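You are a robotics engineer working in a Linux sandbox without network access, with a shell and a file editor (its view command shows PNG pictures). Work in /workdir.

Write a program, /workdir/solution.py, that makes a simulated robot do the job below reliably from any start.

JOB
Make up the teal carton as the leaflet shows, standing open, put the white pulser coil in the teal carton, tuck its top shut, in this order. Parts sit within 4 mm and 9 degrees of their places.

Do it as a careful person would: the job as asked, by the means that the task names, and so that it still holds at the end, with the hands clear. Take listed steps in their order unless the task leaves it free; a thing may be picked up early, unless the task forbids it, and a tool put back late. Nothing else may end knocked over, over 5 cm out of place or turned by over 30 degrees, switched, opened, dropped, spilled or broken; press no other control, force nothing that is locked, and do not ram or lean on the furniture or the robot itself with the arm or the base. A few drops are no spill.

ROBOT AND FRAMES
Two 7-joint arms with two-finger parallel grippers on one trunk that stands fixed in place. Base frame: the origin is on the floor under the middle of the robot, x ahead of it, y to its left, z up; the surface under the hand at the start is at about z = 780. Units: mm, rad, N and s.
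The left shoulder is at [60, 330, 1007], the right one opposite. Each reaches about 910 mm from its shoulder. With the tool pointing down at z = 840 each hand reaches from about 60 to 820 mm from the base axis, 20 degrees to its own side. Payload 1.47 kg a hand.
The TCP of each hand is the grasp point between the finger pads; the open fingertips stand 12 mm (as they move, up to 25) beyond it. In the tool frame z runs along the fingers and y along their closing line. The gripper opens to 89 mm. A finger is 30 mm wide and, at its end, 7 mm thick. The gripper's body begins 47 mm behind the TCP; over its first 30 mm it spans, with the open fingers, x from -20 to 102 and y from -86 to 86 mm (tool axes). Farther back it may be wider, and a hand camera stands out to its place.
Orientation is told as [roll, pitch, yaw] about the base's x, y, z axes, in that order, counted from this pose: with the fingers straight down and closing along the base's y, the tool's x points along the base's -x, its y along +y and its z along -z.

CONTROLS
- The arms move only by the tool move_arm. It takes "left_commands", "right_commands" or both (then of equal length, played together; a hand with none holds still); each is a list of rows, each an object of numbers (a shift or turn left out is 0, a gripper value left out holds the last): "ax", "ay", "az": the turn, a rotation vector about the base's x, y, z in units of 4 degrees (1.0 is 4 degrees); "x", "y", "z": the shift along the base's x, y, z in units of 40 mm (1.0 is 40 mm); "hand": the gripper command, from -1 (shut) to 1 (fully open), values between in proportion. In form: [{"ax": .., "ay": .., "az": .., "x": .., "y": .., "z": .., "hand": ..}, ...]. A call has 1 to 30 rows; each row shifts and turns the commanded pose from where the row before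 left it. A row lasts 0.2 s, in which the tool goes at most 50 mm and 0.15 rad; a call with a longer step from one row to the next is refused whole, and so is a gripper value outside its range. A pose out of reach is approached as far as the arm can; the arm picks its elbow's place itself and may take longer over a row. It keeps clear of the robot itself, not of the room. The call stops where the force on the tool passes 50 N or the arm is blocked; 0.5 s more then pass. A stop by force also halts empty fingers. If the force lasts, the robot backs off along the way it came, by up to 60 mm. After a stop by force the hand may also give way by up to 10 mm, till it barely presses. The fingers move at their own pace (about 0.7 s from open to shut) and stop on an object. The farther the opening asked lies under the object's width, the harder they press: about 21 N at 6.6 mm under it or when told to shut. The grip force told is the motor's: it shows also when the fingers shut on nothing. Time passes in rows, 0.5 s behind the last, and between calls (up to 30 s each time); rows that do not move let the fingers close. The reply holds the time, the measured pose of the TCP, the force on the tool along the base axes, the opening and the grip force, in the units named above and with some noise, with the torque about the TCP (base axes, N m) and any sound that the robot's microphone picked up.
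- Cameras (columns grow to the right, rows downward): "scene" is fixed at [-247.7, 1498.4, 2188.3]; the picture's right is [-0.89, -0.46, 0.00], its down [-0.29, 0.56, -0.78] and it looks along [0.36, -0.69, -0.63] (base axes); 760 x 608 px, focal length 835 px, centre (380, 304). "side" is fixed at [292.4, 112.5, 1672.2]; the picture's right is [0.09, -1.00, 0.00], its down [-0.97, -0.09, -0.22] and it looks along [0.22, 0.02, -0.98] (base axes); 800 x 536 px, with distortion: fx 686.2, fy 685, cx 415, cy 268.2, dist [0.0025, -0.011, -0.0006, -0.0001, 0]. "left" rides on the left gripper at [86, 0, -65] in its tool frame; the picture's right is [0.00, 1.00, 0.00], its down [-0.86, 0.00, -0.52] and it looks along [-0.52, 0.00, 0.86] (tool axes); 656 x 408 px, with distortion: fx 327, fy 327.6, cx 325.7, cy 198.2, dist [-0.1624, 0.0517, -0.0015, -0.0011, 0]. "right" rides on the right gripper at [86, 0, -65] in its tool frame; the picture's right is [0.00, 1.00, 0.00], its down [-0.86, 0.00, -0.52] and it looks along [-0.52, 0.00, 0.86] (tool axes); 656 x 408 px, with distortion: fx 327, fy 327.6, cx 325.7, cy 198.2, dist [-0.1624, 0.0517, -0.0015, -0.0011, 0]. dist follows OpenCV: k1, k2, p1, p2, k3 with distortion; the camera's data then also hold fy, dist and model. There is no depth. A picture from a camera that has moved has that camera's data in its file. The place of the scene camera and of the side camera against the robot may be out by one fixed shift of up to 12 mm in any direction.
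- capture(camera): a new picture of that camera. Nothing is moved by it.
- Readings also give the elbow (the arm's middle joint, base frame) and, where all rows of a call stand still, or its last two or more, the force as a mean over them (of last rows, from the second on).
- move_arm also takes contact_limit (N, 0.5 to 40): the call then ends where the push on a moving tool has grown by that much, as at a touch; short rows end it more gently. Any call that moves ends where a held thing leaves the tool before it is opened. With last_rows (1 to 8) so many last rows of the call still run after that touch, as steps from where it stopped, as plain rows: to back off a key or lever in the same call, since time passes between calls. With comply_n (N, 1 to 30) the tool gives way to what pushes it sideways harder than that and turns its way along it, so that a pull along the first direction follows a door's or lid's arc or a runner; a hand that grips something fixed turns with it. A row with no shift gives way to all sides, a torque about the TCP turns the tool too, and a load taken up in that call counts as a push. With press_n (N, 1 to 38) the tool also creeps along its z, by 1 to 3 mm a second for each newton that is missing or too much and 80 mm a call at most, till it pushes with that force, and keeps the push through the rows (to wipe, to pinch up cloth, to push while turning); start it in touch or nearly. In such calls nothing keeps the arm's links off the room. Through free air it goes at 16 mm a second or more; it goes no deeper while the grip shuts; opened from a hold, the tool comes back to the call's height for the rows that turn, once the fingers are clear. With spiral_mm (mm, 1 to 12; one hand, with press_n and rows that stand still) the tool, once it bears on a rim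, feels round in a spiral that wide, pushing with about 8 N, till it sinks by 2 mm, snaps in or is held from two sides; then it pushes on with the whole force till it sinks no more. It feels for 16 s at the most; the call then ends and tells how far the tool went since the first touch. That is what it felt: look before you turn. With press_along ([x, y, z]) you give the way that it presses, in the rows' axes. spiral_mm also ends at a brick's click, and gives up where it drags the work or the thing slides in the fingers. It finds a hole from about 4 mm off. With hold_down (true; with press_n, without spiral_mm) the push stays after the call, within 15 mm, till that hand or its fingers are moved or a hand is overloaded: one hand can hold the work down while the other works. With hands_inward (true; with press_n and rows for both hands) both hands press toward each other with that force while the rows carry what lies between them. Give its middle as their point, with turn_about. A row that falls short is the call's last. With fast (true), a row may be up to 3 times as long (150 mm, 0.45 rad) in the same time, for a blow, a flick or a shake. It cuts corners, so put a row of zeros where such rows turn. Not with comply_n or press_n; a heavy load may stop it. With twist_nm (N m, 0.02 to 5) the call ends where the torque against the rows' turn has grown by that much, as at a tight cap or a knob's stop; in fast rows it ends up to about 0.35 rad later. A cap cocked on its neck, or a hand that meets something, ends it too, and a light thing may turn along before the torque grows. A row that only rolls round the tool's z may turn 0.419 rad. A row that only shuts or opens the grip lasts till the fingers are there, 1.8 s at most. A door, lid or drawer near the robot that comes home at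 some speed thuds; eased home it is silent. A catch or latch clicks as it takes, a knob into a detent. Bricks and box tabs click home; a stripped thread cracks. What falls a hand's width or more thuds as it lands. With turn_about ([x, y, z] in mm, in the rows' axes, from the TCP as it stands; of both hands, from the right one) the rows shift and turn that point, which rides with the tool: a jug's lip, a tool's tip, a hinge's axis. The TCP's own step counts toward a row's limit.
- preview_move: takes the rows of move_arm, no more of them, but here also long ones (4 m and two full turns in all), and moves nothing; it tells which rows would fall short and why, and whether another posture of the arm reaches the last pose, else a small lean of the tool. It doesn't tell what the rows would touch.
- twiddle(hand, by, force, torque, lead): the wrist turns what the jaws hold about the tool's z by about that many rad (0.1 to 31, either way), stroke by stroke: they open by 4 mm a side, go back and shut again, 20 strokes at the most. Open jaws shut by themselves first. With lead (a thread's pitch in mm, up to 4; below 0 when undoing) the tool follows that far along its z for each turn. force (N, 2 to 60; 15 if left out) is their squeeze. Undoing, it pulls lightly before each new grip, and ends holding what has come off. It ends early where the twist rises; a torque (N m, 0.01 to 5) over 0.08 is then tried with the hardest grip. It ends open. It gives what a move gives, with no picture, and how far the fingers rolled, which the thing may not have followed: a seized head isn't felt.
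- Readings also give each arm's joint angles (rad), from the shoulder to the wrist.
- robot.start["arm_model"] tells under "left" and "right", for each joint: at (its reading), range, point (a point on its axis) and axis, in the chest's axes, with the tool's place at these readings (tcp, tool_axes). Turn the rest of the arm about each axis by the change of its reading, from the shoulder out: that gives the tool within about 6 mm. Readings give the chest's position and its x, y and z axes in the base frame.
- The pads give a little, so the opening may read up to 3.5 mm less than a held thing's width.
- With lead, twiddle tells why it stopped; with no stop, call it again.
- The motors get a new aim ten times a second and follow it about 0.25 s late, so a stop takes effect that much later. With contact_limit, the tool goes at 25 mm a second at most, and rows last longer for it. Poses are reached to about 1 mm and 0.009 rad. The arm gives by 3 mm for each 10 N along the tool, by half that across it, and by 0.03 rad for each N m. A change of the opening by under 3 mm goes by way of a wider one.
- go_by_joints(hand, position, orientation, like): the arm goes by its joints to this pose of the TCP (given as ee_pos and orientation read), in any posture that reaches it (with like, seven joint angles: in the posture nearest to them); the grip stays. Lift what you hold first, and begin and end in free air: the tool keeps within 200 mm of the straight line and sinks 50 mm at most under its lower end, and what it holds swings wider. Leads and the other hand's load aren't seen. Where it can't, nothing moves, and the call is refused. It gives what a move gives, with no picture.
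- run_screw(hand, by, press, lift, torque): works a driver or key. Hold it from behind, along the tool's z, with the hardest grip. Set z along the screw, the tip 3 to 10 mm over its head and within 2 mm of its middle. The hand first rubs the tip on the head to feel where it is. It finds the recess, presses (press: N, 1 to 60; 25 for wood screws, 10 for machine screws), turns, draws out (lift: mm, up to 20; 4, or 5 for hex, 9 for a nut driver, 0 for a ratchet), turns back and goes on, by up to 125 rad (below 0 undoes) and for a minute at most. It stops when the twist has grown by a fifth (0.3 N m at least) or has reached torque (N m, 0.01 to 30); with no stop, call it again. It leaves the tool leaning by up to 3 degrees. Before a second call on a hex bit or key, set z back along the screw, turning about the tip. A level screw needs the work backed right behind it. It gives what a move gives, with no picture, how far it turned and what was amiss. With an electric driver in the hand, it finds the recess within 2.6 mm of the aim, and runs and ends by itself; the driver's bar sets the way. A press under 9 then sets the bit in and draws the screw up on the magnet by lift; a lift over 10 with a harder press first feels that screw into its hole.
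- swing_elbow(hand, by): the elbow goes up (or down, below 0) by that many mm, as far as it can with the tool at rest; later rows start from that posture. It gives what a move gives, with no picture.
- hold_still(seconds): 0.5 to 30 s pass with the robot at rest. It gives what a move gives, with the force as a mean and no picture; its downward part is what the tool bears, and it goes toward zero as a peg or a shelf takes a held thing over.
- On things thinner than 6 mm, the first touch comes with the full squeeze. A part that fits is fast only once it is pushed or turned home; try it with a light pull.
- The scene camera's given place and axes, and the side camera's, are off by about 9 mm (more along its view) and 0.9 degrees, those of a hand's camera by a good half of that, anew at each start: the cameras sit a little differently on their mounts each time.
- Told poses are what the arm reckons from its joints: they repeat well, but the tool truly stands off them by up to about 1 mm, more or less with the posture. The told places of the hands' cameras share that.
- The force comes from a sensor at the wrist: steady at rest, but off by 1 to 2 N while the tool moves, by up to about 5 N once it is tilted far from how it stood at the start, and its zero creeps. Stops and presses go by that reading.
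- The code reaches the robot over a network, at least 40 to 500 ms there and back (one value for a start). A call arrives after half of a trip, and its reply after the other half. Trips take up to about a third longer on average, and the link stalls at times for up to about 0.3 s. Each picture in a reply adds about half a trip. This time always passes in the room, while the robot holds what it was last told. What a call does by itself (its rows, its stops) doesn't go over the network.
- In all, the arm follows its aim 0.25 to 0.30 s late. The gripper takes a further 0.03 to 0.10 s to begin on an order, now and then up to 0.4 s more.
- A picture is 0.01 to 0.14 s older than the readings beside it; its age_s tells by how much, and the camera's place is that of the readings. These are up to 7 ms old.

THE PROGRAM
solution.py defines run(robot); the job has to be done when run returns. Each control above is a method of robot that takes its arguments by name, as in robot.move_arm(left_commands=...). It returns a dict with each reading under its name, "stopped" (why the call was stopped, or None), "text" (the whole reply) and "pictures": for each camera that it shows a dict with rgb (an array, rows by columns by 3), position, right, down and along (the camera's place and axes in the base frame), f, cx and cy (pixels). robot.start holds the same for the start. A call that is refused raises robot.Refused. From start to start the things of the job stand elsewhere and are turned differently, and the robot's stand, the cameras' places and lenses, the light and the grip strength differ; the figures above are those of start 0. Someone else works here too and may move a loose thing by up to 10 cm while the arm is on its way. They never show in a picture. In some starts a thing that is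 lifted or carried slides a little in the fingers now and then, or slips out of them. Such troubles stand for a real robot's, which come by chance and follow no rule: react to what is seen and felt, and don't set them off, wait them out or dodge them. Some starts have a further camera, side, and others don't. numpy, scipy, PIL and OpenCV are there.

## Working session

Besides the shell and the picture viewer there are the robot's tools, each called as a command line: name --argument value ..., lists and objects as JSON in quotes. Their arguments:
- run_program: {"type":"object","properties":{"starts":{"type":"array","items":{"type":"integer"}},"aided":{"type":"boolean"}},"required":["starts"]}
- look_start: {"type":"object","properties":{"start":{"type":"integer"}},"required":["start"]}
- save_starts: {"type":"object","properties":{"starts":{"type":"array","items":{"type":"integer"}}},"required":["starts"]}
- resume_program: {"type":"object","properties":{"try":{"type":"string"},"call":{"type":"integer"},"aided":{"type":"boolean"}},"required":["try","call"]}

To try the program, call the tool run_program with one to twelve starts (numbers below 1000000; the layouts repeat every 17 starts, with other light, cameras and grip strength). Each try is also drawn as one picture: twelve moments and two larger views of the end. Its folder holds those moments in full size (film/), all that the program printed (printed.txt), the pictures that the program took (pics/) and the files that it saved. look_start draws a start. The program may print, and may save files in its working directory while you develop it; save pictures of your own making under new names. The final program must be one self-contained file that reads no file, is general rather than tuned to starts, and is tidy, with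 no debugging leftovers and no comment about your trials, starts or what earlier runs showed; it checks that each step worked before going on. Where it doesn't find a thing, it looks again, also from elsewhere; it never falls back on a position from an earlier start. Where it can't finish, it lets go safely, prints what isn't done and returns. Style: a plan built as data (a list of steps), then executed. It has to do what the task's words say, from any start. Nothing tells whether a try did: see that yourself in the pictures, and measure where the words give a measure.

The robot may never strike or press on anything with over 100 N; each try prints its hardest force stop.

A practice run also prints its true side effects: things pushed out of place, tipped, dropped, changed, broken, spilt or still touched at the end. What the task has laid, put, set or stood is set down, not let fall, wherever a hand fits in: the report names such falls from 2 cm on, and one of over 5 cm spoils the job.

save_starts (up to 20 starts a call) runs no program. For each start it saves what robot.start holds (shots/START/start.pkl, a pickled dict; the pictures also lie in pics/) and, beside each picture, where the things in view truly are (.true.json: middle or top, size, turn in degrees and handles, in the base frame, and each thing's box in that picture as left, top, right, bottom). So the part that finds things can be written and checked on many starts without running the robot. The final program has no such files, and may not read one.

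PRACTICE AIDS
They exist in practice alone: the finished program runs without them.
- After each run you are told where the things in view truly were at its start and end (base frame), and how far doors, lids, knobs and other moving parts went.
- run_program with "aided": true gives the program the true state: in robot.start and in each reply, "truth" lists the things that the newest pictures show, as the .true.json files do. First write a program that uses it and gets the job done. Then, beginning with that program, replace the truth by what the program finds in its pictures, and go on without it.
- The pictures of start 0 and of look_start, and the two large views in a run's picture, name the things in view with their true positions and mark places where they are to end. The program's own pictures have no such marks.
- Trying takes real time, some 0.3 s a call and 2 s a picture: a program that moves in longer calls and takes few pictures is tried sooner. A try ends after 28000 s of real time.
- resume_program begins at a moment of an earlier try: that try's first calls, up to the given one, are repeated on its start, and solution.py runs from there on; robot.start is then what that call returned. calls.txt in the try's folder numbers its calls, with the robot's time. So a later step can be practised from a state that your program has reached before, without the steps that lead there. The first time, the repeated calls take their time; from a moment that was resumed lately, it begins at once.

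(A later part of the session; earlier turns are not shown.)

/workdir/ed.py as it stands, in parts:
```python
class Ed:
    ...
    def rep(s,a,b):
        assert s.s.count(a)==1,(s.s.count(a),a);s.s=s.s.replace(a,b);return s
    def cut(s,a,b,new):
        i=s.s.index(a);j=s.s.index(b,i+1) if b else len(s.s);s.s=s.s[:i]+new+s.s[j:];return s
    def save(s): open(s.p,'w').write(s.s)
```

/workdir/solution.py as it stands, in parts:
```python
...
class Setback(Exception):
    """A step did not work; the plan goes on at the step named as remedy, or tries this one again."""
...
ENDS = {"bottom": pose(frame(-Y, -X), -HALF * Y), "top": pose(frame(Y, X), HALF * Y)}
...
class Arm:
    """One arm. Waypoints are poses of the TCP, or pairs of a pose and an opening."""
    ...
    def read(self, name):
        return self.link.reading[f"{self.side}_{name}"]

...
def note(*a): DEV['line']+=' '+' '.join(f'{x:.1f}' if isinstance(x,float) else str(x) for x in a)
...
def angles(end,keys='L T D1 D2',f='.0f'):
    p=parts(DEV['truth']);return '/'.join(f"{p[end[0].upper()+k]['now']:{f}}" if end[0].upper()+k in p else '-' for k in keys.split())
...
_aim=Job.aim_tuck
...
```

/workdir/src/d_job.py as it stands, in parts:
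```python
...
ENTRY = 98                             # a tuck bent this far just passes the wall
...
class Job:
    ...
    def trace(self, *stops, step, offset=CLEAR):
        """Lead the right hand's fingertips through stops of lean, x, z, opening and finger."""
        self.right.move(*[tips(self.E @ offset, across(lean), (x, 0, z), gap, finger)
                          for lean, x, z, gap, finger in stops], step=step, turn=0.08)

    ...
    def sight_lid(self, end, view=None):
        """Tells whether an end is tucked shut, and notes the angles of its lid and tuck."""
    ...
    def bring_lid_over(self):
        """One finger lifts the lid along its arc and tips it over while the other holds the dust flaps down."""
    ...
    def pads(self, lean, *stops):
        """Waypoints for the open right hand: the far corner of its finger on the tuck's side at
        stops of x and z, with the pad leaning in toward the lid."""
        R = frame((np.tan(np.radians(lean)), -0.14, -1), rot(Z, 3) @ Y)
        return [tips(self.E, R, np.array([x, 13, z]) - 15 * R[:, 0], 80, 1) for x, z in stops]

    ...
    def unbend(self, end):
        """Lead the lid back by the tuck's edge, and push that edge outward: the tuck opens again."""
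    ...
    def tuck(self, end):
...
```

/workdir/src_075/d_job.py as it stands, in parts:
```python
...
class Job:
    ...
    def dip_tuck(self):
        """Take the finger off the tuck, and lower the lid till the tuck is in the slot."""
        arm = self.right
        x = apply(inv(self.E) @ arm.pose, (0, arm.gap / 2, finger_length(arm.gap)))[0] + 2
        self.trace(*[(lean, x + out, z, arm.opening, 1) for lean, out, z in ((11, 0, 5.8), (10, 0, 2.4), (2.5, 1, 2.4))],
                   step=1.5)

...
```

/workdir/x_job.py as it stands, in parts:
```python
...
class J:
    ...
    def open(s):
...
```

```bash
cd /workdir && cat src/z_dev.py mk.py; diff src_075/d_job.py src/d_job.py
```

```text
# ======== dev overlay
import pickle,base64,sys
np.set_printoptions(precision=1,suppress=True,linewidth=170)
#PARTS
LOG=[]
DEV=dict(calls=0,tag='',n=0,truth=None,line='',job=None)
def err(K,T): D=inv(T)@K;return np.r_[D[:3,3],np.degrees(rotvec(D[:3,:3]))]
def note(*a): DEV['line']+=' '+' '.join(f'{x:.1f}' if isinstance(x,float) else str(x) for x in a)
class Spy:
    def __init__(s,robot): s.r=robot;s.start=robot.start;s.Refused=robot.Refused
    def __getattr__(s,n):
        def f(**k):
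            DEV['calls']+=1;o=getattr(s.r,n)(**k)
            if n=='capture':
                j=DEV['job'];DEV['truth']=o.get('truth');DEV['n']+=1
                pickle.dump(dict(pic=o['pictures'][k['camera']],truth=o.get('truth'),left=j.left.pose,right=j.right.pose,side=k['camera'],gaps=(j.left.gap,j.right.gap),mount=getattr(j,k['camera']).mount.copy(),carton=j.carton and vars(j.carton)),open(f"d_{DEV['calls']:04d}_{DEV['tag']}.pkl",'wb'))
            elif o.get('stopped') and 'held thing' not in o['stopped'] and DEV['tag']!='stand':note('<'+o['stopped'][:60]+'>')
            if n=='move_arm' and np.linalg.norm(o['right_moment'])>.25 and np.linalg.norm(o['right_contact_force'])>2.5 and DEV['tag'] not in('push_flaps','survey'):note(f"M{np.linalg.norm(o['right_moment']):.2f}@{DEV['calls']}")
            if n=='move_arm' and o.get('truth'):DEV['truth']=o['truth']
            LOG.append((DEV['calls'],DEV['tag'],n,k,{a:b for a,b in o.items() if a not in('pictures','truth')}))
            return o
        return f
def angles(end,keys='L T D1 D2',f='.0f'):
    p=parts(DEV['truth']);return '/'.join(f"{p[end[0].upper()+k]['now']:{f}}" if end[0].upper()+k in p else '-' for k in keys.split())
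_fit=fit
def fit(views,carton,doubt,calibrate=None,reach=16):
    c,q=_fit(views,carton,doubt,calibrate,reach);p=parts(DEV['truth']);K=true_pose(p)
    if VERBOSE and reach!=5 and K is not None:note(f'q{q:.2f}',err(c.K,K).round(1).tolist().__str__().replace(' ',''),f"S{c.corner:.0f}/{p['S']['now'] if 'S' in p else -1:.0f}")
    elif reach!=5 and DEV['tag'] not in('lift_carton','find_carton') and (q<.55 or K is not None and c.corner>30 and abs(err(c.K,K)[:3]).max()>3.5):note(f'q{q:.2f}',err(c.K,K).round(0).astype(int) if K is not None else '')
    return c,q
def trueC(tr):
    p=parts(tr);K=true_pose(p);g=lambda k:p[k]['now'] if k in p else 0
    return None if K is None else Carton(K,p['S']['now'] if 'S' in p else 90,(g('TL'),g('TT'),(g('TD1')+g('TD2'))/2),(g('BL'),g('BT'),(g('BD1')+g('BD2'))/2))
def judge(name,f):
    def g(*a):
        c,q=f(*a);T=trueC(DEV['truth'])
        if T and (name=='locate' or T.quarter or q<.6 or abs(err(c.K,T.K)).max()>4):note(f"{name} {q:.2f} k{'U' if T.upright else T.quarter} S{T.corner:.0f} tilt{np.degrees(np.arcsin(T.K[2,1])):.0f}",str(err(c.K,T.K).round().astype(int).tolist()).replace(' ',''))
        if name=='locate' and PEEK and T and np.linalg.norm((T.K[:3,3]-a[2])[:2])<60:return replace(c,K=T.K,corner=T.corner),1
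        return c,q
    return g
locate,refit=judge('locate',locate),judge('refit',refit)
_in=Job.inspect
def inspect(s,end,*a):
    r=_in(s,end,*a);T=trueC(DEV['truth'])
    if T and INSPECT:note('E'+str(err(s.E,T.K@ENDS[end])[:3].round(1).tolist()).replace(' ',''),'off'+str(err(s.held,T.K)[:4].round().astype(int).tolist()).replace(' ',''))
    return r
Job.inspect=inspect;INSPECT=0
def wrap_step(step):
    def action(job,*a):
        DEV['tag']=step.action.__name__+''.join(x[0] for x in a)
        pickle.dump((DEV['calls'],step.name,{k:(vars(v) if k in('carton','table') and v else v) for k,v in vars(job).items() if k not in('link','left','right','views')},[{k:(tuple(v) if k=='load' and v else v) for k,v in vars(x).items() if k!='link'} for x in(job.left,job.right)]),open(f"state_{DEV['calls']:04d}_{DEV['tag']}.pkl",'wb'))
        c0=DEV['calls']
        try:
            r=step.action(job,*a);n=step.action.__name__
            if n=='survey':note('spot',job.spot[:2,3],round(heading(job.spot[:3,0])),'mount',job.right.mount[:3])
            pass
            if n=='tuck':note('>',angles(a[0],f='.1f'))
            if n in('put_coil','finish','pick_coil','survey') and 'coil' in parts(DEV['truth']):
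                c=parts(DEV['truth'])['coil'];K=true_pose(parts(DEV['truth']))
                if n=='put_coil' and K is not None:note('in K',apply(inv(K),c['centre']),wrap(c['yaw']-heading(K[:3,0]),90).round(),c['tilt'],'seen',apply(inv(K),job.coil[:3,3])[[0,2]],angles('top'))
                elif n!='finish':note('coil err',job.coil[:2,3]-c['centre'][:2])
            return r
        finally:
            if DEV['line']:print(f"{c0} {DEV['tag']}:{DEV['line']}");DEV['line']=''
            if STOP==DEV['tag']:raise SystemExit
    return step._replace(action=action)
_ce=cut_edges
def cut_edges(v,E):
    a=_ce(v,E);note(f"{a[1]:.0f}({angles(DEV['tag'][-1],'T')})");return a
_sl=Job.sight_lid
def sight_lid(s,end,*v):
    a=_sl(s,end,*v);note(f"lid{getattr(s.carton,end)[0]:.0f}({angles(end,'L')})");return a
Job.sight_lid=sight_lid
_sf=Job.sight_folds
def sight_folds(s,end):
    a=_sf(s,end);t=angles(end,'L T')
    if '-'==t[-1] or t[:2]=='-/' or abs(np.array(a)-np.array(t.split('/'),float)).max()>9 or a[1]<50:note('saw %.0f/%.0f'%a,'true',t)
    return a
Job.sight_folds=sight_folds
_aim=Job.aim_tuck
def aim_tuck(s,end):
    note('['+angles(end));_aim(s,end);DEV['truth']=s.link.reading.get('truth')
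    F=[o for o in LOG if o[2]=='move_arm'][-2][4]['right_contact_force']
    note(f'lean{s.pad_lean[end]:.1f} F{np.array(F)@s.E[:3,0]:.1f}',angles(end,'L T','.1f')+']')
Job.aim_tuck=aim_tuck
_att=Arm.attempt
def attempt(s,*w,**o):
    r=_att(s,*w,**o)
    if DEV['tag']=='open_blank' and s.opening==37 and VERBOSE==0 and PEEK==2:
        s.look();T=trueC(DEV['truth']);rest=DEV['job'].rest
        if T:
            sl=rot(Y,T.corner)@Z;P=apply(T.K,[HALF*(sl+Z),-HALF*(sl+Z),HALF*(sl-Z)]);Q=apply(inv(s.pose),P)
            note(f'S{T.corner:.0f} gap{s.gap:.0f} depth far/near',(finger_length(s.gap)-Q[:2,2]).round(),'C',apply(inv(rest),P[2])[[0,2]])
    if r=='it fell short':
        T=w[-1][0] if isinstance(w[-1],tuple) else w[-1];note('short',T[:3,3].round(),round(heading(T[:3,0])),(s.pose-T)[:3,3].round(),np.array(s.read('joint angles')))
    return r
Arm.attempt=attempt
VERBOSE,PEEK,STOP,STATE,DONE=0,0,'',None,0
#OPTIONS
if 'hook' in globals():hook()
PLAN=[wrap_step(s) for s in PLAN];REMEDIES=[wrap_step(s) for s in REMEDIES]
def run(robot):
    resumed=STATE and robot.start['clock']>0
    if resumed:robot.start.setdefault('pictures',{})
    job=DEV['job']=Job(Spy(robot));plan=PLAN;DEV['truth']=robot.start.get('truth')
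    if resumed:
        DEV['calls'],name,state,arms=pickle.loads(__import__('zlib').decompress(base64.b64decode(STATE)))
        names=[s.name for s in PLAN];i=names.index(name) if name in names else DONE
        plan=[Step('resume',lambda job:name)]+[s._replace(action=lambda *a:None) if s.lasting and k<i else s for k,s in enumerate(PLAN)]
        for k,v in state.items():
            if k=='carton' and v:v=Carton(**v)
            if k=='table' and v:t=TableMap.__new__(TableMap);vars(t).update(v);v=t
            setattr(job,k,v)
        for a,d in zip((job.left,job.right),arms):vars(a).update(d);a.load=None if not a.load else CARTON if a.side=='left' else COIL
    try:execute(job,plan,REMEDIES)
    except SystemExit:pass
    finally:pickle.dump(LOG,open('log.pkl','wb'))
    print('calls',DEV['calls'],'t',round(job.link.reading['clock']))
#!/usr/bin/env python3
# mk.py [final] [OPT=val ...] [resume=RUN:tag]
import sys,glob,base64,zlib,pickle,numpy as np
s=''.join(open(f'src/{f}.py').read() for f in('a_geom','b_arm','c_see','d_job','e_plan'))
if 'final' not in sys.argv:
    x=open('x_job.py').read();opts=''
    for a in sys.argv[1:]:
        k,v=a.split('=',1)
        if k=='resume':
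            run,tag=v.split(':');f=sorted(glob.glob(f'runs/{run}*/state_*{tag}.pkl'))[0];d=pickle.load(open(f,'rb'))
            t=d[2].get('table')
            if t:
                for n in('to_edge','to_tall'):t[n]=np.minimum(t[n],130).round().astype(np.float32)
            opts+=f'STATE={base64.b64encode(zlib.compress(pickle.dumps(d),9))!r}\n';print(f,'call',d[0])
        elif k=='extra':s+=open(v).read()
        else:opts+=f'{k}={v!r}\n' if k=='STOP' else f'{k}={v}\n'
    s+=open('src/z_dev.py').read().replace('#PARTS',x[x.index('SHORT='):x.index('def holder_grip')]).replace('#OPTIONS',opts)
compile(s,'s','exec');open('solution.py','w').write(s)
28,29c28,31
< REACHING = pose(rot(X, -8), (0, 1, 0.6))   # the same, with the fingertips over both dust flaps
< ENTRY = 102                            # a tuck bent this far goes in between the wall and the dust flaps
---
> REACHING = pose(rot(X, -8), (0, 1, 0.6))   # the same, with the fingertips low
> HOLDING = pose(rot(X, -8), (0, -4, 1.3))   # the same, with a fingertip on both dust flaps
> ENTRY = 98                             # a tuck bent this far just passes the wall
> PAD_LEAN = 11.0                        # the lean of a finger's pad on the rim that bends it so far
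50a53
>         self.pad_lean = dict.fromkeys(ENDS, PAD_LEAN)
157,158c160,161
<                     carton, likeness = locate(views, self.carton, place)
<                     if likeness > 0.4:
---
>                     carton, score = locate(views, self.carton, place)
>                     if score > 0.4:
190c193
<             for behind, need in ((-100, 66), (-80, 75), (0, 112), (100, 80), (200, 45), (300, 15)):
---
>             for behind, need in ((-100, 80), (-80, 75), (0, 112), (100, 80), (200, 45), (300, 15)):
269,270c272,273
<         carton, likeness = refit(views, believed)
<         if likeness < 0.43:
---
>         carton, score = refit(views, believed)
>         if score < 0.4:
464c467
<             self.unbend()
---
>             self.unbend("top")
484c487
<         """Sweep both bottom dust flaps inward at once, and press them flat."""
---
>         """Sweep both bottom dust flaps inward at once, and press them flat, the stiff one the deeper."""
489c492
<         arm.move(tips(E, ALONG, (3, 0, 3), 8), tips(E, ALONG, (3, 0, 0.8), 8), step=4)
---
>         arm.move(*[tips(E, rot(X, 6) @ ALONG, (3, 0, z), 8) for z in (5, 1.9)], step=3)
504c507
<         arm.move(corner(0, 16, 11, 1), corner(0, 8, 6, 1), corner(0, 3, 0, 1), step=3)
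---
>         arm.move(corner(0, 16, 11, 1), corner(0, 8, 6, 1), corner(0, 3, 3, 1), step=3)
515,519c518,525
<         view = view or self.inspect(end)[0]
<         upright = min(getattr(self.carton, end)[0], 0)   # till it leans over, only its blank inside shows
<         self.carton = folds(view, self.carton, end, [*range(90, 17, -4), upright], (0, 70, ENTRY))
<         lid, tuck, _ = getattr(self.carton, end)
<         return lid > 84 and tuck > 45
---
>         view, believed = view or self.inspect(end)[0], getattr(self.carton, end)[0]
>         upright = min(believed, 0)     # till it leans over, only its blank inside shows
>         for lean in (20, -20, None):   # glare may hide its print from one side
>             self.carton = folds(view, self.carton, end, [*range(90, 17, -4), upright], (0, 70, ENTRY))
>             lid, tuck, _ = getattr(self.carton, end)
>             if lid > 10 or believed < 10 or not lean:
>                 return lid > 84 and tuck > 45
>             view = self.right.look(tips(self.E, across(lean, 8), (1.6 * lean, -10, 85), self.right.opening))
527,528c533,535
<                    (0, -43.5, 26, 56, -1), (4, -26, 28, 38, -1), (12, 10, 3.5, 38, 1), step=5, offset=REACHING)
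<         self.trace((15, 10, 3.5, 26.5, 1), step=2.5, offset=REACHING)
---
>                    (0, -43.5, 26, 56, -1), (4, -26, 28, 38, -1), step=5, offset=REACHING)
>         self.trace((12, 10, 3.5, 38, 1), step=5, offset=HOLDING)
>         self.trace((15, 10, 3.5, 26.5, 1), step=2.5, offset=HOLDING)
530a538,543
>     def pads(self, lean, *stops):
>         """Waypoints for the open right hand: the far corner of its finger on the tuck's side at
>         stops of x and z, with the pad leaning in toward the lid."""
>         R = frame((np.tan(np.radians(lean)), -0.14, -1), rot(Z, 3) @ Y)
>         return [tips(self.E, R, np.array([x, 13, z]) - 15 * R[:, 0], 80, 1) for x, z in stops]
> 
532,534c545,547
<         """One finger holds the lid while the other bends the tuck, little by little, till it points
<         at the slot behind the wall; tells whether it does."""
<         arm = self.right
---
>         """Push the tuck's edge in with a leaning pad till the rim stops the finger. The lean sets
>         how far that bends the tuck."""
>         arm, lean = self.right, self.pad_lean[end]
537,538c550,551
<         guess = replace(self.carton, **{end: (65, getattr(self.carton, end)[1], 80)})
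<         self.carton = fit([arm.look()], guess, doubt, reach=10)[0]
---
>         view, guess = arm.look(), replace(self.carton, **{end: (65, getattr(self.carton, end)[1], 80)})
>         self.carton = fit([view], guess, doubt, reach=10)[0]
540,543c553,566
<         self.trace((3, -1.3, 10.8, 29, -1), (3, -1.3, 10.8, 25, -1), (11.5, 23, 5.8, 28.5, 1), step=3)
<         for _ in range(9):
<             tuck = cut_edges(arm.look(), self.E)[1]
<             if tuck > ENTRY - 2:
---
>         if cut_edges(view, self.E)[1] > ENTRY + 2:
>             raise Setback("the tuck is bent too far")
>         self.E[:3, :3] = (self.held @ ENDS[end])[:3, :3]
>         arm.move(*self.pads(4, (36, 16)), *self.pads(lean, (36, -4)), step=10)
>         arm.move(*self.pads(lean, (27.5, -4)), step=2)
>         arm.move(*self.pads(lean, (32, -4), (32, 38), (2, 38)), step=12)
>         arm.move(*self.pads(lean, (2, 14.5)), step=3)
>         arm.move(*self.pads(lean, (2, 31), (32, 31), (32, -4)), step=12)
>         arm.move(*self.pads(lean, (26, -4)), step=2)
>         self.link.wait(0.5)
>         free = arm.force
>         for x in np.arange(25, 19, -0.4):
>             arm.move(*self.pads(lean, (x, -4)))
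>             if (arm.force - free) @ self.E[:3, 0] > 1.6:
545,546c568
<             arm.grip(arm.opening - np.clip((ENTRY - tuck) / 4.5, 0.8, 2.5))
<         return abs(tuck - ENTRY) < 6.5
---
>         arm.move(*self.pads(lean, (30, -4), (30, 35)), step=8)
548,555c570
<     def dip_tuck(self):
<         """Take the finger off the tuck, and lower the lid till the tuck is in the slot."""
<         arm = self.right
<         x = apply(inv(self.E) @ arm.pose, (0, arm.gap / 2, finger_length(arm.gap)))[0] + 2
<         self.trace(*[(lean, x + out, z, arm.opening, 1) for lean, out, z in ((11, 0, 5.8), (10, 0, 2.4), (2.5, 1, 2.4))],
<                    step=1.5)
< 
<     def unbend(self):
---
>     def unbend(self, end):
562a578
>         self.carton = replace(self.carton, **{end: (-45, 70, getattr(self.carton, end)[2])})
564a581
>         arm = self.right
567c584
<         if lid < 70:
---
>         if lid < 78:
569c586
<                 self.unbend()
---
>                 self.unbend(end)
571,580c588,595
<             if not self.aim_tuck(end):
<                 self.unbend()
<                 self.carton = replace(self.carton, **{end: (-45, 70, 60)})
<                 raise Setback("the tuck does not point at the slot")
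<             self.dip_tuck()
<         gap = self.right.opening
<         self.trace((3, 4, 4.5, gap, -1), (0, 7, 0.8, gap, -1), step=2)
<         self.trace((0, 8, 60, gap, -1), step=15)
<         self.carton = replace(self.carton, **{end: (90, ENTRY, 90)})
<         if not self.sight_lid(end):
---
>             self.aim_tuck(end)
>         arm.hover(*self.pads(3, (5, 35), (5, 22)), step=12)
>         arm.attempt(*self.pads(3, (5, 1)), step=2, contact_limit=5)
>         blocked = arm.pose[2, 3] > self.pads(3, (5, 6))[0][0][2, 3]
>         arm.hover(*self.pads(3, (5, 60)), step=15)
>         self.carton = replace(self.carton, **{end: (72 if blocked else 90, ENTRY, 90)})
>         if blocked or not self.sight_lid(end):
>             self.pad_lean[end] += 1.3
```

```bash
cd /workdir; sed -n 520,585p src_075/d_job.py; cat probe4.py probe5.py; cat t43.py t44.py
```

```text
    def bring_lid_over(self):
        """One finger lifts the lid along its arc and tips it over while the other holds the dust flaps down."""
        self.trace((-9, -74, 58, 86, -1), step=25, offset=REACHING)
        self.right.grip(86)
        self.trace((-9, -74, -7, 86, -1), step=10, offset=REACHING)
        self.trace((-9, -63.5, -7, 79, -1), (-5, -62.8, 1, 79, -1), (-2, -60, 11, 79, -1), (0, -54.5, 19, 71, -1),
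                   (0, -43.5, 26, 56, -1), (4, -26, 28, 38, -1), (12, 10, 3.5, 38, 1), step=5, offset=REACHING)
        self.trace((15, 10, 3.5, 26.5, 1), step=2.5, offset=REACHING)
        self.trace((13, -4, 22, 30.5, -1), (10, 0, 16.5, 34, -1), (3, -1, 10.8, 34, -1), step=4)

    def aim_tuck(self, end):
        """One finger holds the lid while the other bends the tuck, little by little, till it points
        at the slot behind the wall; tells whether it does."""
        arm = self.right
        doubt = np.r_[1.5, 1, 1, 1, 1, 1, 2, 0, 0, 0, 0]
        doubt[FOLDS[end]] = 5, 15
        guess = replace(self.carton, **{end: (65, getattr(self.carton, end)[1], 80)})
        self.carton = fit([arm.look()], guess, doubt, reach=10)[0]
        self.E = self.carton.K @ ENDS[end]
        self.trace((3, -1.3, 10.8, 29, -1), (3, -1.3, 10.8, 25, -1), (11.5, 23, 5.8, 28.5, 1), step=3)
        for _ in range(9):
            tuck = cut_edges(arm.look(), self.E)[1]
            if tuck > ENTRY - 2:
                break
            arm.grip(arm.opening - np.clip((ENTRY - tuck) / 4.5, 0.8, 2.5))
        return abs(tuck - ENTRY) < 6.5

    def dip_tuck(self):
        """Take the finger off the tuck, and lower the lid till the tuck is in the slot."""
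        arm = self.right
        x = apply(inv(self.E) @ arm.pose, (0, arm.gap / 2, finger_length(arm.gap)))[0] + 2
        self.trace(*[(lean, x + out, z, arm.opening, 1) for lean, out, z in ((11, 0, 5.8), (10, 0, 2.4), (2.5, 1, 2.4))],
                   step=1.5)

    def unbend(self):
        """Lead the lid back by the tuck's edge, and push that edge outward: the tuck opens again."""
        self.trace((5, 26, 12, 30, 1), (0, 26, 50, 30, 1), (0, 33, 45, 6.5, -1), (0, 33, 3, 6.5, -1), step=10)
        path = ((0, 20, 3), (0, 12, 8), (0, 3.5, 21), (3, -12.7, 30), (8, -31, 30), (12, -45, 23),
                (15, -53, 13.5), (15, -65, 20.5))
        self.trace(*[(lean, x + 7, z, 6.5, -1) for lean, x, z in path], step=5)
        self.link.wait(1)
        self.trace((15, -50, 25, 6.5, -1), (5, -35, 65, 6.5, -1), step=10)

    def tuck(self, end):
        self.sight_lid(end)
        lid = getattr(self.carton, end)[0]
        if lid < 70:
            if lid > -5:
                self.unbend()
            self.bring_lid_over()
            if not self.aim_tuck(end):
                self.unbend()
                self.carton = replace(self.carton, **{end: (-45, 70, 60)})
                raise Setback("the tuck does not point at the slot")
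            self.dip_tuck()
        gap = self.right.opening
        self.trace((3, 4, 4.5, gap, -1), (0, 7, 0.8, gap, -1), step=2)
        self.trace((0, 8, 60, gap, -1), step=15)
        self.carton = replace(self.carton, **{end: (90, ENTRY, 90)})
        if not self.sight_lid(end):
            raise Setback("the lid is not tucked in")
        self.carton = replace(self.carton, **{end: (90, ENTRY, 90)})

    # ------------------------------------------------------------ the coil



def hook():
    def exp(job,end):
        arm=job.right;e=end[0].upper()
        def tr():
            a=parts(job.link.reading.get('truth') or []);return '/'.join(f"{a[e+k]['now']:.1f}" if e+k in a else '-' for k in('L','T'))
        job.sight_lid(end)
        job.bring_lid_over();print('over',tr())
        doubt = np.r_[1.5, 1, 1, 1, 1, 1, 2, 0, 0, 0, 0];doubt[FOLDS[end]] = 5, 15
        guess = replace(job.carton, **{end: (65, getattr(job.carton, end)[1], 80)})
        job.carton = fit([arm.look()], guess, doubt, reach=10)[0];job.E = job.carton.K @ ENDS[end]
        H=job.held@ENDS[end];E=pose(H[:3,:3],job.E[:3,3])
        def corner(mu,x,z,gap=80):
            R=frame((np.tan(np.radians(mu)),-0.14,-1),rot(Z,3)@Y)
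            return tips(E,R,np.array([x,13,z])-15*R[:,0],gap,1)
        arm.move(corner(0,34,14,60),corner(4,34,14),corner(MUS[0],34,-4),step=10);print('down',tr())
        for mu in MUS:
            arm.move(corner(mu,26,-4),step=3);job.link.wait(.5);f0=arm.force;o=f'mu {mu}: {tr()} '
            for x in np.arange(24.5,19,-.5):
                arm.move(corner(mu,x,-4));F=(arm.force-f0)@E[:3,0]
                T=inv(E)@arm.pose;c=apply(T,(15,arm.gap/2,finger_length(arm.gap)))
                if F>.35:o+=f' x{c[0]:.1f} F{F:.1f} {tr()}'
                if F>FMAX:break
            K=true_pose(parts(job.link.reading.get('truth')));z=(inv(K@ENDS[end])@arm.pose)[:3,2] if K is not None else T[:3,2]
            print(o,'lean %.2f true %.2f'%(np.degrees(np.arctan(-T[0,2]/T[2,2])),np.degrees(np.arctan(-z[0]/z[2]))))
        arm.look()
        raise SystemExit
    i=[s.name for s in PLAN].index(WHICH);PLAN[i]=PLAN[i]._replace(action=exp)


def hook():
    _s=Arm.send
    def send(s,rows,**o):
        r=_s(s,rows,**o)
        if DEV['tag'].startswith('tuck') and s.side=='right':
            e=DEV['tag'][-1];p=apply(inv(DEV['job'].E)@s.pose,(15,s.gap/2,finger_length(s.gap)))
            print(f"t{s.link.reading['clock']:.0f} f2 {p[0]:.1f},{p[2]:.1f} g{s.gap:.0f}",angles(e,'L T D1 D2'))
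        return r
    Arm.send=send
from vt import *
import shutil
S=[]
for r in sorted(glob.glob('runs/0[5-7]*_start*')):
    if r[5:8]>'076':continue
    for tag,end in(('tuckb','bottom'),('tuckt','top')):
        for f in sorted(glob.glob(r+f'/d_*_{tag}.pkl')):
            d=pickle.load(open(f,'rb'))
            if d['side']!='right' or not 15<d['gaps'][1]<30.5:continue
            T=trueC(d['truth'])
            if not T:continue
            lid,tuck,_=getattr(T,end)
            if 48<lid<75 and 80<tuck<112 and np.linalg.norm(d['right'][:3,3]-T.K[:3,3])<70:S.append((f,end,lid,tuck))
pickle.dump(S,open('v/vpose.pkl','wb'));print(len(S),len({s[0].split('/')[1] for s in S}))
ims=[];seen=set()
for f,end,lid,tuck in S[::-1]:
    k=(f.split('/')[1],end)
    if k in seen or not 94<tuck<103:continue
    seen.add(k);d=pickle.load(open(f,'rb'));v=V(d);E=C(d).K@ENDS[end]
    m=v.project(apply(E,(17,20,10))).round().astype(int)
    im=u8(v.rgb[m[1]-30:m[1]+30,m[0]-30:m[0]+30]*1.3);ims.append(label(cv2.resize(im,None,fx=5,fy=5,interpolation=cv2.INTER_CUBIC),f'{k[0]} {end[0]} {lid:.0f}/{tuck:.1f}'))
show(ims[:15],5)
from vt import *
ims=[]
for r in sorted(glob.glob('runs/07[59]_start*')):
  for tag,end in(('tuckb','bottom'),('tuckt','top')):
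    for f in sorted(glob.glob(r+f'/d_*_{tag}.pkl'))[:4]:
        d=pickle.load(open(f,'rb'));T=trueC(d['truth'])
        if d['side']!='right' or not T or not 31<d['gaps'][1]<36:continue
        lid,tuck,_=getattr(T,end)
        if tuck>60:continue
        v=V(d);dd=np.r_[1.5,1,1,1,1,1,2,0,0,0,0];dd[FOLDS[end]]=1,.5;c=fit([v],T,dd,reach=10)[0];lid,tuck,_=getattr(c,end)
        F=c.K@ENDS[end]@pose(rot(Y,lid),(-HALF,0,.5))@pose(rot(Y,tuck),(0,0,LID))@pose(frame(-X,Z),(-.3,-14,6))
        F=c.K@ENDS[end]@pose(rot(Y,lid),(-HALF,0,.5))@pose(rot(Y,tuck),(0,0,LID))@pose(np.column_stack([Z,Y,-X]),(-.3,16,6))
        im=u8(v.flatten(v.rgb,F,10,14)*1.5)
        for k in range(-10,11,2):im[140+14*k-(k==10),::7]=(255,0,0) if k else (255,255,0);im[::7,140+14*k-(k==10)]=(255,0,0) if k else (255,255,0)
        ims.append(label(im,f[5:16]+end[0]))
show(ims[:10],5)
```

View /workdir/v/a.png

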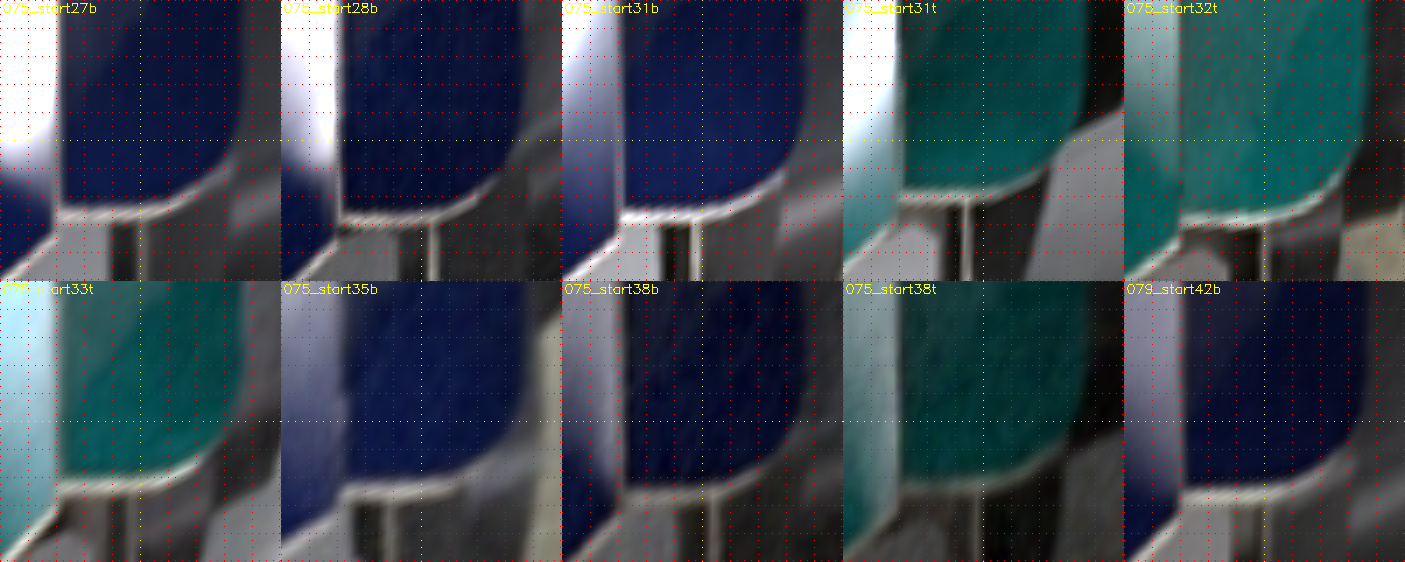

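```bash
cd /workdir && cat > e3.py <<'EOF'
from ed import Ed
old=open('src_075/d_job.py').read()
a=old[old.index('    def aim_tuck'):old.index('    def unbend')]
e=Ed('d_job')
e.cut('    def pads(self','    def unbend',a)
e.cut('    def tuck(self, end):','    # ------------------------------------------------------------ the coil','''    def tuck(self, end):
        self.sight_lid(end)
        lid = getattr(self.carton, end)[0]
        if lid < 78:
            if lid > -5:
                self.unbend(end)
            self.bring_lid_over()
            if not self.aim_tuck(end):
                self.unbend(end)
                raise Setback("the tuck does not point at the slot")
            self.dip_tuck()
        gap = self.right.opening
        self.trace((3, 4, 4.5, gap, -1), (0, 7, 0.8, gap, -1), step=2)
        self.trace((0, 8, 60, gap, -1), step=15)
        self.carton = replace(self.carton, **{end: (90, ENTRY, 90)})
        if not self.sight_lid(end):
            raise Setback("the lid is not tucked in")
        self.carton = replace(self.carton, **{end: (90, ENTRY, 90)})

''')
e.rep('''ENTRY = 98                             # a tuck bent this far just passes the wall
PAD_LEAN = 11.0                        # the lean of a finger's pad on the rim that bends it so far
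''','''ENTRY = 101                            # a tuck bent this far goes in between the wall and the dust flaps
''').rep('''        self.pad_lean = dict.fromkeys(ENDS, PAD_LEAN)
''','').save()
e=Ed('z_dev')
e.cut('_aim=Job.aim_tuck','_att=Arm.attempt','''_aim=Job.aim_tuck
def aim_tuck(s,end):
    note('['+angles(end));r=_aim(s,end);note(angles(end,'L T','.1f')+']');return r
Job.aim_tuck=aim_tuck
''').save()
EOF
cat ed.py; python3 e3.py && ./mk.py final && wc -l solution.py && grep -n "def tuck" -A3 solution.py && grep -n "def unbend" solution.py
```

```text
class Ed:
    def __init__(s,f): s.p=f'/workdir/src/{f}.py';s.s=open(s.p).read()
    def rep(s,a,b):
        assert s.s.count(a)==1,(s.s.count(a),a);s.s=s.s.replace(a,b);return s
    def cut(s,a,b,new):
        i=s.s.index(a);j=s.s.index(b,i+1) if b else len(s.s);s.s=s.s[:i]+new+s.s[j:];return s
    def save(s): open(s.p,'w').write(s.s)
1520 solution.py
1319:    def tuck(self, end):
1320-        self.sight_lid(end)
1321-        lid = getattr(self.carton, end)[0]
1322-        if lid < 78:
1309:    def unbend(self, end):
```

run_program --starts '[51]'

```text
start 51: the program ran to its end; ended at 99 s after 65 calls; force stops 0; side effects: none; picture: runs/081_start51/film.png
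truly, at the start (base frame, mm): white pulser coil middle [490.0, 47.0, 790.0], turned -53.0 degrees; teal carton top [603.0, 192.0, 819.0], turned -167.0 degrees; back box flap middle [565.0, -144.0, 915.0], turned to -18.0 degrees (shut 90.0, open -18.0); left box flap middle [456.0, -230.0, 912.0], turned to -18.0 degrees (shut 90.0, open -18.0); sealed carton middle [495.0, -183.0, 850.0], turned 0.0 degrees; top tuck middle [540.0, 272.0, 802.0], turned to 0.0 degrees (shut 90.0, open 0.0); sealed carton middle [542.0, -183.0, 850.0], turned 0.0 degrees; top lid middle [546.0, 245.0, 802.0], turned to 0.0 degrees (shut 90.0, open 0.0); sealed carton middle [588.0, -183.0, 850.0], turned 0.0 degrees; sealed carton middle [495.0, -230.0, 850.0], turned 0.0 degrees; carton panel middle [556.0, 202.0, 802.0], turned to 6.0 degrees (shut 0.0, open 90.0); sealed carton middle [542.0, -230.0, 850.0], turned 0.0 degrees; top far-side dust flap middle [590.0, 243.0, 800.0], turned to 0.0 degrees (shut 90.0, open 0.0); sealed carton middle [635.0, -183.0, 850.0], turned 0.0 degrees; bottom label-side dust flap middle [562.0, 170.0, 799.0], turned to -0.0 degrees (shut 90.0, open 0.0); sealed carton middle [588.0, -230.0, 850.0], turned 0.0 degrees
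truly, at the end (base frame, mm): teal carton middle [601.0, 213.0, 812.0], turned -168.0 degrees; white pulser coil middle [490.0, 47.0, 790.0], turned -53.0 degrees; teal carton top [594.0, 191.0, 831.0], turned -168.0 degrees; carton panel middle [559.0, 204.0, 800.0], turned to 13.9 degrees (shut 0.0, open 90.0); bottom label-side dust flap middle [568.0, 173.0, 794.0], turned to -0.0 degrees (shut 90.0, open 0.0); carton panel middle [598.0, 213.0, 817.0], turned to 13.9 degrees (shut 0.0, open 90.0); blank rest middle [570.0, 208.0, 789.0], turned -78.0 degrees; top lid middle [550.0, 248.0, 799.0], turned to 1.3 degrees (shut 90.0, open 0.0); top far-side dust flap middle [590.0, 244.0, 817.0], turned to 0.0 degrees (shut 90.0, open 0.0); bottom far-side dust flap middle [606.0, 181.0, 818.0], turned to 0.0 degrees (shut 90.0, open 0.0); bottom lid middle [611.0, 170.0, 811.0], turned to -0.9 degrees (shut 90.0, open 0.0); top tuck middle [544.0, 275.0, 799.0], turned to 0.0 degrees (shut 90.0, open 0.0); bottom tuck middle [617.0, 143.0, 811.0], turned to -0.0 degrees (shut 90.0, open 0.0); carton leaflet middle [743.0, 130.0, 913.0], turned -89.0 degrees; left box flap middle [456.0, -230.0, 912.0], turned to -18.0 degrees (shut 90.0, open -18.0); front box flap middle [565.0, -316.0, 915.0], turned to -18.0 degrees (shut 90.0, open -18.0)
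truly, parts that move: back box flap turns from 90 (shut) to -18 (open) degrees: -18 at the start, -18 to -18 on the way, -18 at the end; left box flap turns from 90 (shut) to -18 (open) degrees: -18 at the start, -18 to -18 on the way, -18 at the end; top tuck turns from 90 (shut) to 0 (open) degrees: 0 at the start, 0 to 0 on the way, 0 at the end; top lid turns from 90 (shut) to 0 (open) degrees: 0 at the start, 0 to 1.3 on the way, 1.3 at the end; carton panel turns from 0 (shut) to 90 (open) degrees: 6 at the start, 6 to 6 on the way, 6 at the end; top far-side dust flap turns from 90 (shut) to 0 (open) degrees: 0 at the start, 0 to 0 on the way, 0 at the end; bottom label-side dust flap turns from 90 (shut) to 0 (open) degrees: -0 at the start, -0 to -0 on the way, -0 at the end; right box flap turns from 90 (shut) to -18 (open) degrees: -18 at the start, -18 to -18 on the way, -18 at the end
lift the carton: the carton has folded flat again
open the blank: the left arm stopped: stopped in row 4 (left hand): the force on the tool changed by as much as was asked; the commanded pose now lies on the row's line, as far along as the tool got
open the blank: the left arm stopped: stopped in row 4 (left hand): the force on the tool changed by as much as was asked; the commanded pose now lies on the row's line, as far along as the tool got
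open the blank: the left arm stopped: stopped in row 4 (left hand): the force on the tool changed by as much as was asked; the commanded pose now lies on the row's line, as far along as the tool got
open the blank: the flat carton has moved
Not done: open the blank, lift the carton, square the carton, crease the bottom tuck, fold the bottom dust flaps, tuck the bottom shut, turn the carton over, crease the top tuck, lay the top lid back, widen the opening, stand the carton, pick up the coil, put the coil in, steady the carton, fold the top dust flaps, tuck the top shut, let go
```

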